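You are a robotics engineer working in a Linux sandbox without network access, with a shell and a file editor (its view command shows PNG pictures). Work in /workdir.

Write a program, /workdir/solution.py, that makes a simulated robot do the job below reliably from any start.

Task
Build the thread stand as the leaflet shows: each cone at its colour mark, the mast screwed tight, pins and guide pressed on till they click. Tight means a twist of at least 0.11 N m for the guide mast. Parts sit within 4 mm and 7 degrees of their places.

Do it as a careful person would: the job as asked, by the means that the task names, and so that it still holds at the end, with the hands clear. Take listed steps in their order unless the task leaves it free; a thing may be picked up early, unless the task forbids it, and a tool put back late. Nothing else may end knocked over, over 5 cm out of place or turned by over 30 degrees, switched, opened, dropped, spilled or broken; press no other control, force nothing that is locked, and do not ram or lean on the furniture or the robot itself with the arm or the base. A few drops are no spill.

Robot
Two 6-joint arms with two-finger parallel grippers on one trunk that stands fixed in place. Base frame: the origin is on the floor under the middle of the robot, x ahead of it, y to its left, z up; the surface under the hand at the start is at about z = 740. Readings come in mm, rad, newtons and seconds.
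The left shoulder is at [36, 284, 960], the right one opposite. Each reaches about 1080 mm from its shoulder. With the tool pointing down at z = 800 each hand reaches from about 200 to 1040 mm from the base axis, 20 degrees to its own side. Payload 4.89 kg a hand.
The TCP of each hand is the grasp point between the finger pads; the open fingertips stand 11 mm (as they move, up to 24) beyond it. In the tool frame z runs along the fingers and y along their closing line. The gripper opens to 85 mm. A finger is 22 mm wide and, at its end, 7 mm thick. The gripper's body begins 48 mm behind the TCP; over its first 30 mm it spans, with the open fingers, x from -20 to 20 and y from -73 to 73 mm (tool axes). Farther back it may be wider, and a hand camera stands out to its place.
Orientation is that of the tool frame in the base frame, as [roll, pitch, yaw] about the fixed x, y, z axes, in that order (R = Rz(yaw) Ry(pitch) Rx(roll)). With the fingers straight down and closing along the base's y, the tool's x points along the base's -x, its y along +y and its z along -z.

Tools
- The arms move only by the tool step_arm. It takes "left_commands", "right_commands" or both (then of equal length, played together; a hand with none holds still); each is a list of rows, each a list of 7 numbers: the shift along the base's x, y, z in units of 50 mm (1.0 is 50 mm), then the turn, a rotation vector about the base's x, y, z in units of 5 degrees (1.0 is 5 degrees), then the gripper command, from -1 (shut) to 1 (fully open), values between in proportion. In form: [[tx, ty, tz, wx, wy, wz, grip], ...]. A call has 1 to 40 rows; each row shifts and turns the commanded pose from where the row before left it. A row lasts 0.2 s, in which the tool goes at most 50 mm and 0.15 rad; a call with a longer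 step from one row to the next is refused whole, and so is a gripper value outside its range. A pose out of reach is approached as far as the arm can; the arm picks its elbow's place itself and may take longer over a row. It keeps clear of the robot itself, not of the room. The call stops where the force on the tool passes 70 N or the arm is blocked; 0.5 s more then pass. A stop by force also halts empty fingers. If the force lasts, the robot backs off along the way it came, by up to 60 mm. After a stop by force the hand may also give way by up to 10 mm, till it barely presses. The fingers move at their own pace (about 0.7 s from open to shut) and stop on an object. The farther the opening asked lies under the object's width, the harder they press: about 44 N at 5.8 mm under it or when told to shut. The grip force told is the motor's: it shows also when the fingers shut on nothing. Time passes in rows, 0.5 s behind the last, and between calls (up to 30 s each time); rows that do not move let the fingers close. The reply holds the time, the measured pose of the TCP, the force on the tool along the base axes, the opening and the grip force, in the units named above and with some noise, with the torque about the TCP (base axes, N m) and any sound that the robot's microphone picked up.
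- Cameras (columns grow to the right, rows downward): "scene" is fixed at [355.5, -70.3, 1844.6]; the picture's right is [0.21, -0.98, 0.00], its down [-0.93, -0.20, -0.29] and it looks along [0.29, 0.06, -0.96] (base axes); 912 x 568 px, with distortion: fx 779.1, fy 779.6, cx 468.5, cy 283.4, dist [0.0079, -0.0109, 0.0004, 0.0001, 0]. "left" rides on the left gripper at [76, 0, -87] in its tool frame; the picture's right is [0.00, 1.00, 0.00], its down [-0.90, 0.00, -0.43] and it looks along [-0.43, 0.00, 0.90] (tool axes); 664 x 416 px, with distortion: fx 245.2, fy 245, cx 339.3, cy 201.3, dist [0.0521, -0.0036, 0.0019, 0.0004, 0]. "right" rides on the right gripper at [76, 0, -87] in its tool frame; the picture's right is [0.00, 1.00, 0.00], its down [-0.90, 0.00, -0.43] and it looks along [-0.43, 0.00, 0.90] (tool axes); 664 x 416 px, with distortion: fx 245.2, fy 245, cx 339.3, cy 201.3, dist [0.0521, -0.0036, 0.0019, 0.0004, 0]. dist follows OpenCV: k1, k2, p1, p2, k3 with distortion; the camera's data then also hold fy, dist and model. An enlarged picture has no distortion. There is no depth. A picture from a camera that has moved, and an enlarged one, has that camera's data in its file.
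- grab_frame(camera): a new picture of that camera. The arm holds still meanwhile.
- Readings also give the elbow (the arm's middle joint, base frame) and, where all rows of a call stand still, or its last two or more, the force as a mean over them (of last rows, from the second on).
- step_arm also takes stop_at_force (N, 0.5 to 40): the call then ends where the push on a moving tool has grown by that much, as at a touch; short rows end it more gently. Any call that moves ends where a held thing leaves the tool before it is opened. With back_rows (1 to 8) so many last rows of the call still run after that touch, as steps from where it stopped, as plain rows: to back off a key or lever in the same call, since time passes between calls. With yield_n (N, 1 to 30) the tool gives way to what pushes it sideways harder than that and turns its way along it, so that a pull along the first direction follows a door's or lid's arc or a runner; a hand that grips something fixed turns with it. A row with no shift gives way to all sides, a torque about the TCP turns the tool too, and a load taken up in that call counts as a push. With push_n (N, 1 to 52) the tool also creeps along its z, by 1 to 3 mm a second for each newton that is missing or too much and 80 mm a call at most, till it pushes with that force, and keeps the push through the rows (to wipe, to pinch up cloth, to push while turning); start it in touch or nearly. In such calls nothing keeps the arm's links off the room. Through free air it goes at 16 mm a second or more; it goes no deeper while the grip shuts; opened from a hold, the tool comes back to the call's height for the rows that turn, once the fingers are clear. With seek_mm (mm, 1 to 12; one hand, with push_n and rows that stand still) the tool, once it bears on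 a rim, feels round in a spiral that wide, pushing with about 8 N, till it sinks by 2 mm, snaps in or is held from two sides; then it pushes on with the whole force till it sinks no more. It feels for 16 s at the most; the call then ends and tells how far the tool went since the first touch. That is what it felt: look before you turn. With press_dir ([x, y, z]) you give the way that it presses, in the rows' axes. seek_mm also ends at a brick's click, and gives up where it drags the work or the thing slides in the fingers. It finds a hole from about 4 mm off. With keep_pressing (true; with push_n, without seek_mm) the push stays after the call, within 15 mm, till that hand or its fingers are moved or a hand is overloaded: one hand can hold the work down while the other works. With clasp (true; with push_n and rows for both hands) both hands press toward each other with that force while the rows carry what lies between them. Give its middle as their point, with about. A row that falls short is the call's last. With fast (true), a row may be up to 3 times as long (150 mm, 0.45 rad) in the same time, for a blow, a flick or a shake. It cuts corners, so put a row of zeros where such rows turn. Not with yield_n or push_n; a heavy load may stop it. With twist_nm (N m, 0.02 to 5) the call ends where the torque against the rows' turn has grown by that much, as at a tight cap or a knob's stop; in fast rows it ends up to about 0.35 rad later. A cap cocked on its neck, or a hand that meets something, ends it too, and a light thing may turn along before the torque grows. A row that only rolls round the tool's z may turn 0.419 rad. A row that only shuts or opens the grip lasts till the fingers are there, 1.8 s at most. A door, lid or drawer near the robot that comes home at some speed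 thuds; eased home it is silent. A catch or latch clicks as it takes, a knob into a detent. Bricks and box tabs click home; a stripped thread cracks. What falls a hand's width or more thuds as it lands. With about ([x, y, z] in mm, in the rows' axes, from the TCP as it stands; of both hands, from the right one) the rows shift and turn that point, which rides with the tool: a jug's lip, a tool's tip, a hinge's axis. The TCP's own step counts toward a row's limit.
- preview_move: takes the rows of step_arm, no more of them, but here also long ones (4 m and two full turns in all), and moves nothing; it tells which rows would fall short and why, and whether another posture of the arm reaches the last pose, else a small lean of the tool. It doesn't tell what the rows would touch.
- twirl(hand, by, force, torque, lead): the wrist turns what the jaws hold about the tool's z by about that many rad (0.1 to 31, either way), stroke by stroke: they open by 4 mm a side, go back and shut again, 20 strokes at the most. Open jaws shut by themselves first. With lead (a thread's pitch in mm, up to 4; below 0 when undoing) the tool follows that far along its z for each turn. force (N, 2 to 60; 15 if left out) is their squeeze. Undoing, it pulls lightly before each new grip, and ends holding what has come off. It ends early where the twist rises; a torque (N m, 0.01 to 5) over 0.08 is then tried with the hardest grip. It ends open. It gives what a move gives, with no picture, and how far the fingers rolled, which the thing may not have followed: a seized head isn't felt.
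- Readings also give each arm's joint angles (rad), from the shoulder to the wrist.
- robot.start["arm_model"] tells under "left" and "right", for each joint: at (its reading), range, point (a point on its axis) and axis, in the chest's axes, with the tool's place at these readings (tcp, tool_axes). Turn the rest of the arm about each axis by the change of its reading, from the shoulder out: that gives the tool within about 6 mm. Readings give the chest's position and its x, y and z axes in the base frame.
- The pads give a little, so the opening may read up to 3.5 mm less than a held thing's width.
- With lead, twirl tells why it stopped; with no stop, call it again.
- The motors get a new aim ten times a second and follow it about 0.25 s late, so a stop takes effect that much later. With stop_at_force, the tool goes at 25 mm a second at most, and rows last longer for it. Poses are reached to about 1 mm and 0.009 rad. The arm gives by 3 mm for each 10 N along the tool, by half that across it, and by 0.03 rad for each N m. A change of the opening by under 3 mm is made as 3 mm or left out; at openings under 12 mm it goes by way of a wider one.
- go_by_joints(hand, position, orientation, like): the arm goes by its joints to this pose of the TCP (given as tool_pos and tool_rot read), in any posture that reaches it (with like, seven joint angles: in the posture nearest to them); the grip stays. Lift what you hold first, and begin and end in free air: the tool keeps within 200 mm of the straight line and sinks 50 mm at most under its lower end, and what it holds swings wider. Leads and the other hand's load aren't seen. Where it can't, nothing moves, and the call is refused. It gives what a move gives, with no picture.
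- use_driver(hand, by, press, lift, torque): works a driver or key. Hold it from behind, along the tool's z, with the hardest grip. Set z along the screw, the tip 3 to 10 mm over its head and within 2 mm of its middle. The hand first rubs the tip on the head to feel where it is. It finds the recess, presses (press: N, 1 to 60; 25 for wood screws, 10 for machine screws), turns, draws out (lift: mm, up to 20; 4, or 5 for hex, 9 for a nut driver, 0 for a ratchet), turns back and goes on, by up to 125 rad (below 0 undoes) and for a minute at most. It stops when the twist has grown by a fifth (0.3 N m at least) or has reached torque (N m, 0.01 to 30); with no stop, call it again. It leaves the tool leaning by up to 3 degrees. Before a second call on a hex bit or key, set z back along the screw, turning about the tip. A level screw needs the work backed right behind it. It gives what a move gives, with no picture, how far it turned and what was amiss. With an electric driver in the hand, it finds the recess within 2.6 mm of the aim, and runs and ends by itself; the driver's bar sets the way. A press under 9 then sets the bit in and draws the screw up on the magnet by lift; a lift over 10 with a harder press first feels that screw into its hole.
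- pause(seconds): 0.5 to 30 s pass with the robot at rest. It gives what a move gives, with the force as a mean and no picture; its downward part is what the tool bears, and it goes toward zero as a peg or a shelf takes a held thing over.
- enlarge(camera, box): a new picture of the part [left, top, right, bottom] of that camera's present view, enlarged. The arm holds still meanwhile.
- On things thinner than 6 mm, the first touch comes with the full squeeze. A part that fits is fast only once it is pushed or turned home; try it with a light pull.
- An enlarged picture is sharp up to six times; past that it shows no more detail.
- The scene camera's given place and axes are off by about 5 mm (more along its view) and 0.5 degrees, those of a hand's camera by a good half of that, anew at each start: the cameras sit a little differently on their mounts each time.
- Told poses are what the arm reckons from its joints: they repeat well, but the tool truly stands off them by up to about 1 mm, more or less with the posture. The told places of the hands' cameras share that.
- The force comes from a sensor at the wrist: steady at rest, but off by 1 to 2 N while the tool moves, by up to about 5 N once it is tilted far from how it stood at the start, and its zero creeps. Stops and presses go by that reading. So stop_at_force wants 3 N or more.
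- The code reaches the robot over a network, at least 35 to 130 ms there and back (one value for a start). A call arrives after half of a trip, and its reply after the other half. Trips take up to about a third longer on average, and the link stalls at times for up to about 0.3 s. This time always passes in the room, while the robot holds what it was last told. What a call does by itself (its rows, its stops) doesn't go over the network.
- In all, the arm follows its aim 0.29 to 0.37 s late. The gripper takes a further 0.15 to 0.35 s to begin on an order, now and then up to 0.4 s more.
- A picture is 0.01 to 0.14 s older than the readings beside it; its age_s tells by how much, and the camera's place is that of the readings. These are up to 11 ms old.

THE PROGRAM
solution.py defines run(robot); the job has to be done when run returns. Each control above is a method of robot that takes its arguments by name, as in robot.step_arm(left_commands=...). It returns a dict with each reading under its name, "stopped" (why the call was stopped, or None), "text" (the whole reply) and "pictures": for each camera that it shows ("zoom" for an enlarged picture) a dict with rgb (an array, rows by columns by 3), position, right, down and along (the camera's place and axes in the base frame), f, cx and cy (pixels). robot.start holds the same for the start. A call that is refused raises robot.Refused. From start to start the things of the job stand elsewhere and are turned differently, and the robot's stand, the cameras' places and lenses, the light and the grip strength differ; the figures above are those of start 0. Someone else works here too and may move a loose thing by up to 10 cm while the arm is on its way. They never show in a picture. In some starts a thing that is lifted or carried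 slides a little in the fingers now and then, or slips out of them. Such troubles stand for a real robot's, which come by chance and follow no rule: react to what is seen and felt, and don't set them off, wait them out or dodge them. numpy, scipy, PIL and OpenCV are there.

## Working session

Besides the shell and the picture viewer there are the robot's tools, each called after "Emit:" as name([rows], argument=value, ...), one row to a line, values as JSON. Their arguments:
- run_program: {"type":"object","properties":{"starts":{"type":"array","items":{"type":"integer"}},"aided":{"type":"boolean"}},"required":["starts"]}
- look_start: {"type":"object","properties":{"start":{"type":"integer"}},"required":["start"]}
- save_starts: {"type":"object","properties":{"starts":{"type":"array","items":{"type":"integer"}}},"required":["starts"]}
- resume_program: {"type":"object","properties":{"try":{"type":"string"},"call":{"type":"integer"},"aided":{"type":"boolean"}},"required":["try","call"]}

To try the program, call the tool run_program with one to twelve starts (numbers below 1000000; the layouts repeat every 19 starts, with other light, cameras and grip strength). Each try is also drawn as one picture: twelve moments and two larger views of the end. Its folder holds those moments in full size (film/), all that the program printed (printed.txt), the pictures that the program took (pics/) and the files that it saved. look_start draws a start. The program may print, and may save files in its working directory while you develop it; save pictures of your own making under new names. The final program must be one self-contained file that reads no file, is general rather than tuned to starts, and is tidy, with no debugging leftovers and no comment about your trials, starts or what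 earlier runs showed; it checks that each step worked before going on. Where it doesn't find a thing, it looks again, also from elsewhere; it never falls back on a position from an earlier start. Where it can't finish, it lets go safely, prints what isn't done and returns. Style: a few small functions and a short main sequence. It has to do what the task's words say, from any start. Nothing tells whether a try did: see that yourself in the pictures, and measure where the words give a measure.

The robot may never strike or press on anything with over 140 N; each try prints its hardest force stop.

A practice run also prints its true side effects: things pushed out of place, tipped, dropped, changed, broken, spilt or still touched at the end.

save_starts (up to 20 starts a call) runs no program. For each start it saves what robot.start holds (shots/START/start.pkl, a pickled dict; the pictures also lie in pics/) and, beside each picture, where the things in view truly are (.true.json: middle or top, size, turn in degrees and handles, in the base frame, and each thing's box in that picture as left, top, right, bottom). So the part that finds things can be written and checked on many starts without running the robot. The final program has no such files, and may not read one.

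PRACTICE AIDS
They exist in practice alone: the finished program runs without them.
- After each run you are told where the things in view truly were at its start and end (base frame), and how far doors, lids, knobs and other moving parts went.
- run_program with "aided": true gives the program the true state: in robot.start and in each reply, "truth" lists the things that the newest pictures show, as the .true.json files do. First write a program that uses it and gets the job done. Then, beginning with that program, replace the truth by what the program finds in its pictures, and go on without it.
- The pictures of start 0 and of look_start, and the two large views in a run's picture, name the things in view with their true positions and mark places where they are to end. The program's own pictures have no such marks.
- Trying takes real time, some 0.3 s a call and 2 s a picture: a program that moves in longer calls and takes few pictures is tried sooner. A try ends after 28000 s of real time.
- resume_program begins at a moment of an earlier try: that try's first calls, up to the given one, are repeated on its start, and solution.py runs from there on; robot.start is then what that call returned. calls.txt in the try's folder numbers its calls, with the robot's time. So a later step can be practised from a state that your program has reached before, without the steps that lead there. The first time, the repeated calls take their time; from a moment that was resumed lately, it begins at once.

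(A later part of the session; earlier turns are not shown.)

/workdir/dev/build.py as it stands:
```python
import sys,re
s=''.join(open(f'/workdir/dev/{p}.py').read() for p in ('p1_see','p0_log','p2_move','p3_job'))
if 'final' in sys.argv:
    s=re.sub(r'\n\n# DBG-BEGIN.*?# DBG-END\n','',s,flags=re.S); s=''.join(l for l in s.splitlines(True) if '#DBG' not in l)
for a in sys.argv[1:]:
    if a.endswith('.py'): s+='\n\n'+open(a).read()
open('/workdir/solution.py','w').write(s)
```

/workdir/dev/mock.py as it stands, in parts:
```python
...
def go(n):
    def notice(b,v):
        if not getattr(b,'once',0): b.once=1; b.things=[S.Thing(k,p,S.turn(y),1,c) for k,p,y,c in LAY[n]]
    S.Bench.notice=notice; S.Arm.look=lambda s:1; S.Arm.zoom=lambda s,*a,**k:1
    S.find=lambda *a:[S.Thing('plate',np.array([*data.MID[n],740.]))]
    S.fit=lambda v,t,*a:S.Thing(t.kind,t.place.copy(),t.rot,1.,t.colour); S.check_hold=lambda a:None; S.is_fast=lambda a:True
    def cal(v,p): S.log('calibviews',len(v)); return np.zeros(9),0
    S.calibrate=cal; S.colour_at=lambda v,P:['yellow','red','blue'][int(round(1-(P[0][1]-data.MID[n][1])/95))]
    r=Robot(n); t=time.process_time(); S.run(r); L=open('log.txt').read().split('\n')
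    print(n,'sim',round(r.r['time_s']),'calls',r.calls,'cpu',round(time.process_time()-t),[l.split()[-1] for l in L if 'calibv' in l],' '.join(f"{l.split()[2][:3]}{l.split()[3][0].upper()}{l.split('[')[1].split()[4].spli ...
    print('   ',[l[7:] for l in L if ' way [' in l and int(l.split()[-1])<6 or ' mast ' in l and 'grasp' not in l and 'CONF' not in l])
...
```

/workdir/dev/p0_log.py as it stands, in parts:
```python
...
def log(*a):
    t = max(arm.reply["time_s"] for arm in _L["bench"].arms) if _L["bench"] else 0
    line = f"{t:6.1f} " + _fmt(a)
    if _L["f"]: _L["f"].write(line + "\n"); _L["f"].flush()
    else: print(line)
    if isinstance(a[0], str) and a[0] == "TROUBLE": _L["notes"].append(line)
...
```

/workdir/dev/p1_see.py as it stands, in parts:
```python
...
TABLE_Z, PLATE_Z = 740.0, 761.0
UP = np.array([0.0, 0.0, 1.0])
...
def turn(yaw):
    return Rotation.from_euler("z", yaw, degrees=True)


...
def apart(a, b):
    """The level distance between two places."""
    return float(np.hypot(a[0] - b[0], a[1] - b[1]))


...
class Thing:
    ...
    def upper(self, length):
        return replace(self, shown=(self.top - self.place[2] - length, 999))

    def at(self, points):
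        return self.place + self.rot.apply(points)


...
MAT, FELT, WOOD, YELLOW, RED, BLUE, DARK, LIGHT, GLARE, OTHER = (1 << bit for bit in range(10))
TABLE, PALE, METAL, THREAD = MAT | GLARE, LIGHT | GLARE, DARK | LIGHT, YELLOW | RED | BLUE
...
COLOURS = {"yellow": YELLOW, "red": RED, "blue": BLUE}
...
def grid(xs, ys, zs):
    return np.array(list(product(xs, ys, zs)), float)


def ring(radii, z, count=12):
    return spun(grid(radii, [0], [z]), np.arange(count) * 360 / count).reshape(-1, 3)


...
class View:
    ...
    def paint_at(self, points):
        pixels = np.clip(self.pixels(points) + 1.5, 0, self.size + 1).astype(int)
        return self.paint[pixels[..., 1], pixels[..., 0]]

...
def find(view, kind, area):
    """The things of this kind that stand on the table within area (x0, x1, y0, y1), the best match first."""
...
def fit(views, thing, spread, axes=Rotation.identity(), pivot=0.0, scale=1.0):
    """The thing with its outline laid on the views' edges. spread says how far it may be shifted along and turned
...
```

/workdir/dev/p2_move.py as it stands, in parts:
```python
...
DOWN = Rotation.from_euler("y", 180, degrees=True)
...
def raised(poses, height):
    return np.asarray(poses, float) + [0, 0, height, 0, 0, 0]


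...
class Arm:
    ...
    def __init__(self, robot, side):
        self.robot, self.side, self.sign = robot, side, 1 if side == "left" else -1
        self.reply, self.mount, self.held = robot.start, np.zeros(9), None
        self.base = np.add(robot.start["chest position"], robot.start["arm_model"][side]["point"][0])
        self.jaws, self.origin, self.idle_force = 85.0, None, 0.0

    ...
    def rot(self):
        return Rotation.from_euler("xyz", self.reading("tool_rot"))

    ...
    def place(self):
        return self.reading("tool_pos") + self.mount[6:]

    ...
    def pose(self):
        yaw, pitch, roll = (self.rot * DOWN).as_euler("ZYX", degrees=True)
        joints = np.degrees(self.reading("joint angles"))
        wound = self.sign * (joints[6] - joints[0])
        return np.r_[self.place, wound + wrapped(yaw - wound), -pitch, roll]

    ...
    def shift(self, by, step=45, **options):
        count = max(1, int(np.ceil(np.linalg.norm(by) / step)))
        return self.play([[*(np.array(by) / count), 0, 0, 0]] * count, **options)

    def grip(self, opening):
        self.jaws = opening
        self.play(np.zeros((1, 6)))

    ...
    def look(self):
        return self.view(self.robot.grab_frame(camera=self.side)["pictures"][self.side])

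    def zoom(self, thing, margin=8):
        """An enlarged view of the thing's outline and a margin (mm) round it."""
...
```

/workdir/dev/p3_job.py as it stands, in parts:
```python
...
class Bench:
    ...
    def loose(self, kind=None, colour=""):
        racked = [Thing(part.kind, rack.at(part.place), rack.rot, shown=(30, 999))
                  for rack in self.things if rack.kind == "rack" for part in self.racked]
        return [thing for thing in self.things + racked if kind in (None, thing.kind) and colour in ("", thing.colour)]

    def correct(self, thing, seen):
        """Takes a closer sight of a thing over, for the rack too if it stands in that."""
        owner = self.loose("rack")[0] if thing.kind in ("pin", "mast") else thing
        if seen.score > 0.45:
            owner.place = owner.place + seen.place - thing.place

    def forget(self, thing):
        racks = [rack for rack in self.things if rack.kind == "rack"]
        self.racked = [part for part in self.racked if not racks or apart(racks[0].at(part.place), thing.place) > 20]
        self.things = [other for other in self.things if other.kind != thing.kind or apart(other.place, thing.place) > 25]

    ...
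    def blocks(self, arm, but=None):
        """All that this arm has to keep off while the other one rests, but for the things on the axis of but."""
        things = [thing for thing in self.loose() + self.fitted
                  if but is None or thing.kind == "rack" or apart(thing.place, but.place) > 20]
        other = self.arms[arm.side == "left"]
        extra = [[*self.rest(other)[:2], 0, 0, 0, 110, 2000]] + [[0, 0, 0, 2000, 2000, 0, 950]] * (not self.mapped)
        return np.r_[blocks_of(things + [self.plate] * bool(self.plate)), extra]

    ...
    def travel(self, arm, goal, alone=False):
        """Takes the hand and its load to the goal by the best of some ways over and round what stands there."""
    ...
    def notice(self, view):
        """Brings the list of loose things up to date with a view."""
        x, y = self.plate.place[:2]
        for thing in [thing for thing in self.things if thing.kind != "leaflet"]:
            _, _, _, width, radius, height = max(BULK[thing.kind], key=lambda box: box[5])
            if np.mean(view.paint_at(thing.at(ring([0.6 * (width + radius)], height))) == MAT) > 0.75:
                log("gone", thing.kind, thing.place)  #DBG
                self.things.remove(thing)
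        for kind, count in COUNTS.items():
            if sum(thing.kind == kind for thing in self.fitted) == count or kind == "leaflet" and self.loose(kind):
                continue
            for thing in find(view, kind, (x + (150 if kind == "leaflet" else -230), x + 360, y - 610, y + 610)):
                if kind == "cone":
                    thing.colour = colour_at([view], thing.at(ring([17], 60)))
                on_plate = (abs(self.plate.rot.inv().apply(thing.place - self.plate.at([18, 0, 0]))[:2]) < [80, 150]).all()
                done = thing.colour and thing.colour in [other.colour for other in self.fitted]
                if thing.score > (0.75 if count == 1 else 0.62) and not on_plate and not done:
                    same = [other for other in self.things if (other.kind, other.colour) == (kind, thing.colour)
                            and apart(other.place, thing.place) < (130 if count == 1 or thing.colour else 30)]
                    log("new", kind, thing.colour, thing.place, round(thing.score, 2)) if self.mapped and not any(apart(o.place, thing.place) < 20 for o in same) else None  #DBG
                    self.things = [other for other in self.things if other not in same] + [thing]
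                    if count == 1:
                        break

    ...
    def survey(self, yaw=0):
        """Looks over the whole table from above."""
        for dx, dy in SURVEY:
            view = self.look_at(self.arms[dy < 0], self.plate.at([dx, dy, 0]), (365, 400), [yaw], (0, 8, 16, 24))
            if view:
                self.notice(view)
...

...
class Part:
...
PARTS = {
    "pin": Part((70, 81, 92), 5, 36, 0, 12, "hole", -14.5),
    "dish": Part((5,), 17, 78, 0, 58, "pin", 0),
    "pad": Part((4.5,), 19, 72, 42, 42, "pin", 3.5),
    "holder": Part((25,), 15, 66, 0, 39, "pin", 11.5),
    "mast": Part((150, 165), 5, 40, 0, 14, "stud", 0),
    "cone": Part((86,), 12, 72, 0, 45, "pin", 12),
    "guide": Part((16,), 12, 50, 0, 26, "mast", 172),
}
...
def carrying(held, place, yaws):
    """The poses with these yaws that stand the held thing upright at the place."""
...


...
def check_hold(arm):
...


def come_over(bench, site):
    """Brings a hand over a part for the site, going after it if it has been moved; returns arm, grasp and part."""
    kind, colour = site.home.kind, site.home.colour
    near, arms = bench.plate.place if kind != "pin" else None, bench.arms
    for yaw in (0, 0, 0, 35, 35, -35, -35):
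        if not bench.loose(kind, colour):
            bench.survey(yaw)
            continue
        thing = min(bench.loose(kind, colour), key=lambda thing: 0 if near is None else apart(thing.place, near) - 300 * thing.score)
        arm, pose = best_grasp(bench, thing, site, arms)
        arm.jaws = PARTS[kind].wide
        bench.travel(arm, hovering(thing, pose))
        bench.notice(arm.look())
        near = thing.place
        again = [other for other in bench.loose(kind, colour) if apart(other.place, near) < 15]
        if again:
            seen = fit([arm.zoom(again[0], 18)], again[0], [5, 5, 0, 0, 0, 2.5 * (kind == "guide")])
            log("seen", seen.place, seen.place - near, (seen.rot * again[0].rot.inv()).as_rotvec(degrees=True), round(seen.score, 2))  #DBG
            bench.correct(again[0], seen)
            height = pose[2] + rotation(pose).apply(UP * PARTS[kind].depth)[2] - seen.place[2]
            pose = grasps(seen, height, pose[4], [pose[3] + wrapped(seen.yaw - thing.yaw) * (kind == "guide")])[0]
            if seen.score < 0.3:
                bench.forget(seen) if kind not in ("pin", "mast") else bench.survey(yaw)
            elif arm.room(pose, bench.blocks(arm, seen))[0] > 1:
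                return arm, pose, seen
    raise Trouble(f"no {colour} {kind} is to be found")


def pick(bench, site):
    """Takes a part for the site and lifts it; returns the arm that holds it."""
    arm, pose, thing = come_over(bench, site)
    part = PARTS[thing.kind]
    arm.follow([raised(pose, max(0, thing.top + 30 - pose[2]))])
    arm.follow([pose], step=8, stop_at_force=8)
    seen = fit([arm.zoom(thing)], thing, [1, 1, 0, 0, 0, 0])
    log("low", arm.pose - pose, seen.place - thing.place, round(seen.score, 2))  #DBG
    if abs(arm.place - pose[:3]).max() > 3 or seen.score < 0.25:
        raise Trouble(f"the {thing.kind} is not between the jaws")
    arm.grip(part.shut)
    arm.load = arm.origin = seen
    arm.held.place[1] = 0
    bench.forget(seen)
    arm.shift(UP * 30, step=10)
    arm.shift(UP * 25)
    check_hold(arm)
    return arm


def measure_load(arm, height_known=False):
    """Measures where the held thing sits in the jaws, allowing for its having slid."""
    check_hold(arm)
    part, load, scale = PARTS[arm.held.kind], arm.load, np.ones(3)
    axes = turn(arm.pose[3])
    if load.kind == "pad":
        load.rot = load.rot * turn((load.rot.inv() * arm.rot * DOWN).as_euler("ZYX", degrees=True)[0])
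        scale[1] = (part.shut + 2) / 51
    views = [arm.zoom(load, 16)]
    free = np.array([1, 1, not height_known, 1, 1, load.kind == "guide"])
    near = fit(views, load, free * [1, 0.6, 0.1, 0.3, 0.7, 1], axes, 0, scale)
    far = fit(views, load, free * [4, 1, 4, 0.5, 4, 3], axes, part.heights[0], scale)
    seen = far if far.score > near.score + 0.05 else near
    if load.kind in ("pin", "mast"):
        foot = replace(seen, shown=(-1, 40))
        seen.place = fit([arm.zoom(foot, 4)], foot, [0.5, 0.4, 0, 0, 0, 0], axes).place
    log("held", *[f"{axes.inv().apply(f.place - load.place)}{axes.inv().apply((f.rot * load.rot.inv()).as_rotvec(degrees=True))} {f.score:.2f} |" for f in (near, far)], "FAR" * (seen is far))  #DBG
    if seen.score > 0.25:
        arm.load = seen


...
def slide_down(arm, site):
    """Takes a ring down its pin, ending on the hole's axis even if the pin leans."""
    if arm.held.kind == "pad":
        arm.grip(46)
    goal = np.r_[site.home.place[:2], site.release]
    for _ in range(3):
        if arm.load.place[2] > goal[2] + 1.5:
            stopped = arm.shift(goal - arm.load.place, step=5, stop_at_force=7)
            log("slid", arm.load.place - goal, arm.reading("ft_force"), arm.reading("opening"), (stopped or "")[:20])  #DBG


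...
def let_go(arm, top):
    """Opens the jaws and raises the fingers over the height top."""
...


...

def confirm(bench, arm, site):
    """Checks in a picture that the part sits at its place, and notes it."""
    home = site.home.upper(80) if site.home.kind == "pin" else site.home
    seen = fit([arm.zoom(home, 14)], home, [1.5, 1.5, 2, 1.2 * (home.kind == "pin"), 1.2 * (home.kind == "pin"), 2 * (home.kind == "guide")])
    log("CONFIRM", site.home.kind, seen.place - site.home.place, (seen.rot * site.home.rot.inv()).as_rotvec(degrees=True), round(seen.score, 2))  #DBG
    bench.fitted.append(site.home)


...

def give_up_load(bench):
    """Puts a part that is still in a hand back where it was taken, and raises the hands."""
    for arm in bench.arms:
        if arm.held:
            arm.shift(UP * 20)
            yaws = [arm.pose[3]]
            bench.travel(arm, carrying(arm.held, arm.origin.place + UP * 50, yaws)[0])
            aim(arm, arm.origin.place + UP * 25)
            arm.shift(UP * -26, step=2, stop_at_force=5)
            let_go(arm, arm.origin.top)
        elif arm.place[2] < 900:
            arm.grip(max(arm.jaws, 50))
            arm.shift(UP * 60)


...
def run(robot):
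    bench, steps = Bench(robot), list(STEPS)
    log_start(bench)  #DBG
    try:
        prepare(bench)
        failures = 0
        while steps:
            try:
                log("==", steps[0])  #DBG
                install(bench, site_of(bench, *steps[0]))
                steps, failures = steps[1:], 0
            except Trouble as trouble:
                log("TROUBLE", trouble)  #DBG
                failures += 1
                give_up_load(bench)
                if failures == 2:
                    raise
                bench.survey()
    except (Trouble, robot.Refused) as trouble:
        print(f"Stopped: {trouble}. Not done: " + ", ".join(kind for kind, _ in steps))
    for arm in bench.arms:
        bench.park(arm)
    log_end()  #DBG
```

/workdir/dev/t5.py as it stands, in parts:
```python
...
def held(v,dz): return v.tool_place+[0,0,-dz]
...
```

View /workdir/view/m.png

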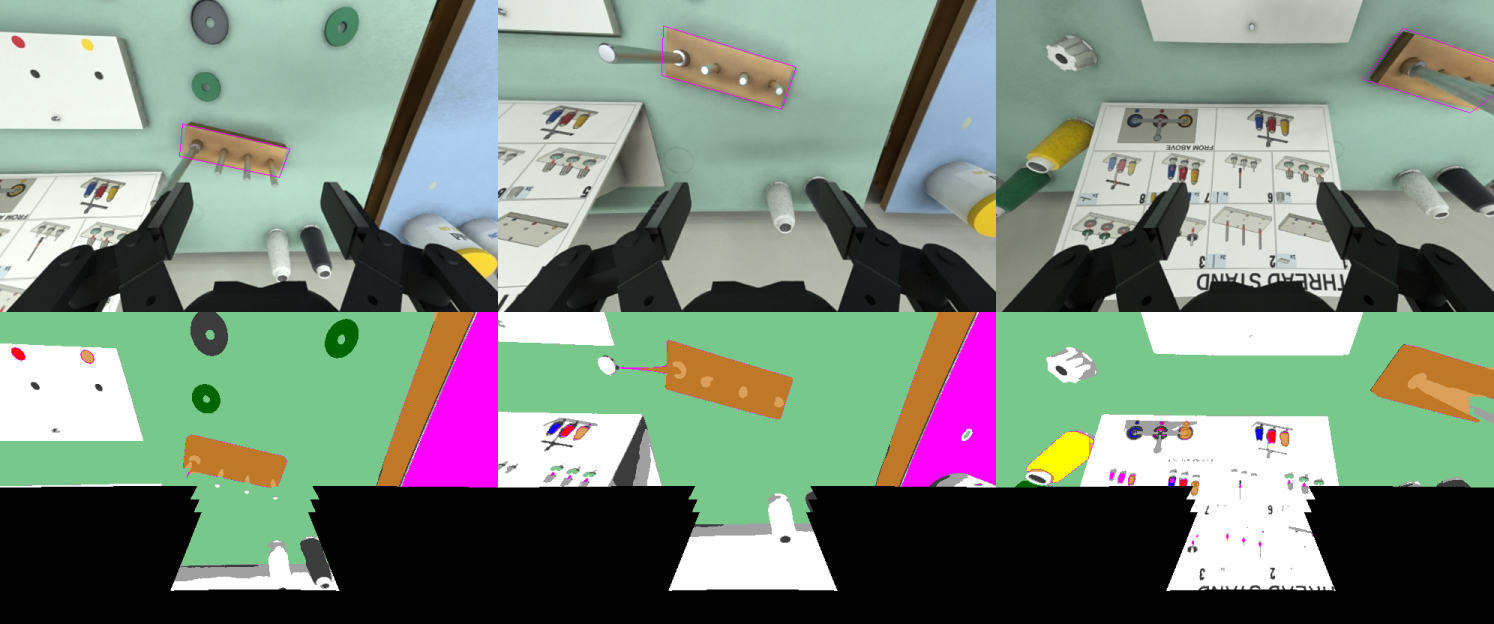

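```bash
cd /workdir/dev; python3 - <<'E'
s=open('p3_job.py').read()
def rep(a,b):
    global s
    assert s.count(a)==1,(s.count(a),a)
    s=s.replace(a,b)
def repf(name,new):
    global s
    a=s.index(f'def {name}(')
    b=s.find('\n\n\n',a)
    s=s[:a]+new.strip('\n')+(s[b:] if b>0 else '\n')
rep('''        owner = self.loose("rack")[0] if thing.kind in ("pin", "mast") else thing
        if seen.score > 0.45:
            owner.place = owner.place + seen.place - thing.place
''','''        owner = thing if thing in self.things else self.loose("rack")[0]
        owner.place = owner.place + seen.place - thing.place
''')
rep('''if thing.kind != "leaflet"]:''','''if thing.kind not in ("leaflet", "pin", "mast")]:''')
rep('''                    self.things = [other for other in self.things if other not in same] + [thing]
''','''                    if not any(apart(other.place, thing.place) < 30 and other.score > thing.score + 0.1 for other in same):
                        self.things = [other for other in self.things if other not in same] + [thing]
''')
rep('Part((70, 81, 92), 5,','Part((76, 90), 5,')
rep('Part((4.5,), 19, 72, 42, 42,','Part((4.5,), 19, 72, 44, 44,')
rep('0, 14, "stud", 0)','0, 14, "stud", 0.8)')
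rep('"mast", 172)','"mast", 172.8)')
rep('''            bench.correct(again[0], seen)
            height''','''            height''')
rep('''            if seen.score < 0.3:
                bench.forget(seen) if kind not in ("pin", "mast") else bench.survey(yaw)
            elif arm.room(pose, bench.blocks(arm, seen))[0] > 1:
                return arm, pose, seen
''','''            if seen.score < 0.3:
                bench.forget(seen) if again[0] in bench.things else bench.survey(yaw)
                continue
            bench.correct(again[0], seen)
            if apart(seen.place, near) < 7 and arm.room(pose, bench.blocks(arm, seen))[0] > 1:
                return arm, pose, seen
''')
rep('seen = fit([arm.zoom(thing)], thing, [1, 1, 0, 0, 0, 0])','seen = fit([arm.zoom(thing)], thing, [1.2, 1.2, 0, 0, 0, 0])')
rep('arm.load = arm.origin = seen','arm.load = seen')
repf('measure_load','''
def measure_load(arm, height_known=False):
    """Measures where the held thing sits in the jaws, allowing for its having slid."""
    check_hold(arm)
    part, load, scale, axes = PARTS[arm.held.kind], arm.load, np.ones(3), turn(arm.pose[3])
    if load.kind == "pad":
        load.rot = load.rot * turn((load.rot.inv() * arm.rot * DOWN).as_euler("ZYX", degrees=True)[0])
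        scale[1] = (part.shut + 2) / 51
    views, spread = [arm.zoom(load, 16)], np.array([1, 0.8, 4, 0.4, 2, 2 * (load.kind == "guide")])
    seen = fit(views, load, spread, axes, part.heights[0], scale)
    slid = abs(seen.place[2] - load.place[2]) > 2 and not height_known
    first = seen  #DBG
    if load.kind in ("pin", "mast"):
        views.append(arm.zoom(replace(seen, shown=(-1, 40)), 6))
    seen = fit(views, load, spread * [1, 1, 1 if slid else 0.03, 1, 1, 1], axes, part.heights[0], scale)
    log("held", *[f"{axes.inv().apply(f.place - load.place)}{axes.inv().apply((f.rot * load.rot.inv()).as_rotvec(degrees=True))} {f.score:.2f} |" for f in (first, seen)], "FAR" * bool(slid))  #DBG
    if seen.score > 0.25:
        arm.load = seen
''')
rep('''    if arm.held.kind == "pad":
        arm.grip(46)
''','')
repf('confirm','''
def sight(arm, site):
    """The part as the hand's camera sees it at or near its home, or None if it does not show there."""
    home, kind = site.home, site.home.kind
    home, lean = (home.upper(80), 1.2) if kind == "pin" else (home, 0)
    view = arm.zoom(home, 14)
    seen = fit([view], home, [1.5, 1.5, 2, lean, lean, 2 * (kind == "guide")])
    points, colours = {"pad": (ring([12, 20], 8), FELT), "holder": (ring([10, 12], 40), PALE),
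                       "cone": (ring([17], 99), COLOURS.get(home.colour))}.get(kind, (None, None))
    share = np.mean(arm.look().paint_at(seen.at(points)) & colours > 0) if colours else 1
    log("CONFIRM", kind, seen.place - site.home.place, (seen.rot * site.home.rot.inv()).as_rotvec(degrees=True), round(seen.score, 2), round(share, 2))  #DBG
    return seen if seen.score > 0.35 and share > 0.3 else None
''')
rep('''    confirm(bench, arm, site)
''','''    sight(arm, site)
    bench.fitted.append(site.home)
''')
repf('give_up_load','''
def set_down(bench, arm):
    """Stands the held thing on a free spot of the table."""
    arm.shift(UP * np.clip(900 - arm.load.place[2], 0, 120), step=10, stop_at_force=15)
    spots = bench.plate.at(grid(range(-190, 151, 34), range(-510, 511, 34), [4]))
    poses = carrying(arm.held, 0, [arm.pose[3]]) + np.c_[spots, 0 * spots]
    room = arm.room(poses, bench.blocks(arm), PARTS[arm.held.kind].wide, loaded=True)
    best = np.argmax(10 * np.minimum(room, 35) - np.linalg.norm(spots - arm.load.place, axis=1))
    bench.travel(arm, raised(poses[best], 20))
    arm.shift(UP * -32, step=2, stop_at_force=4)
    load = arm.load
    let_go(arm, load.top)
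    bench.things.append(Thing(load.kind, np.r_[load.place[:2], TABLE_Z], turn(load.yaw), 0.7, load.colour))


def give_up_load(bench):
    """Empties and raises the hands."""
    for arm in bench.arms:
        if arm.held:
            set_down(bench, arm)
        elif arm.place[2] < 900:
            arm.grip(max(arm.jaws, 50))
            arm.shift(UP * 60)
''')
rep('if failures == 2:','if failures == 3:')
rep('for yaw in (0, 0, 0, 35, 35, -35, -35):','for yaw in (0, 35, 0, -35, 0):')
open('p3_job.py','w').write(s)
s=open('p2_move.py').read()
rep('self.jaws, self.origin, self.idle_force = 85.0, None, 0.0','self.jaws, self.idle_force = 85.0, 0.0')
open('p2_move.py','w').write(s)
E
sed -i 's/S.Arm.look=lambda s:1;/S.Arm.look=lambda s:1; S.sight=lambda a,s:s.home;/' mock.py
python3 build.py; python3 mock.py 0 12
```

```text
0 sim 400 calls 231 cpu 2 ['4', '4'] pinL0:39 pinL0:38 pinL16:33 disL0:40 disL0:39 disL0:39 padL0:40 padL0:40 padL0:40 holR0:37 holR0:40 holR0:40 masR8:38 conR0:39 conR0:39 conR0:38 guiR0:40
    ['mast right [0.00 0.00 0.00] [0.00 0.00 0.00] 1.0']

12 sim 412 calls 232 cpu 2 ['4', '4'] pinL0:39 pinL0:38 pinL24:33 disL0:39 disL0:39 disL0:39 padL0:40 padL0:40 padL0:40 holL0:40 holR24:31 holR8:34 masL8:35 conL32:31 conR16:32 conR8:37 guiR32:31
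    ['mast left [0.00 0.00 0.00] [0.00 0.00 0.00] 1.0']
```

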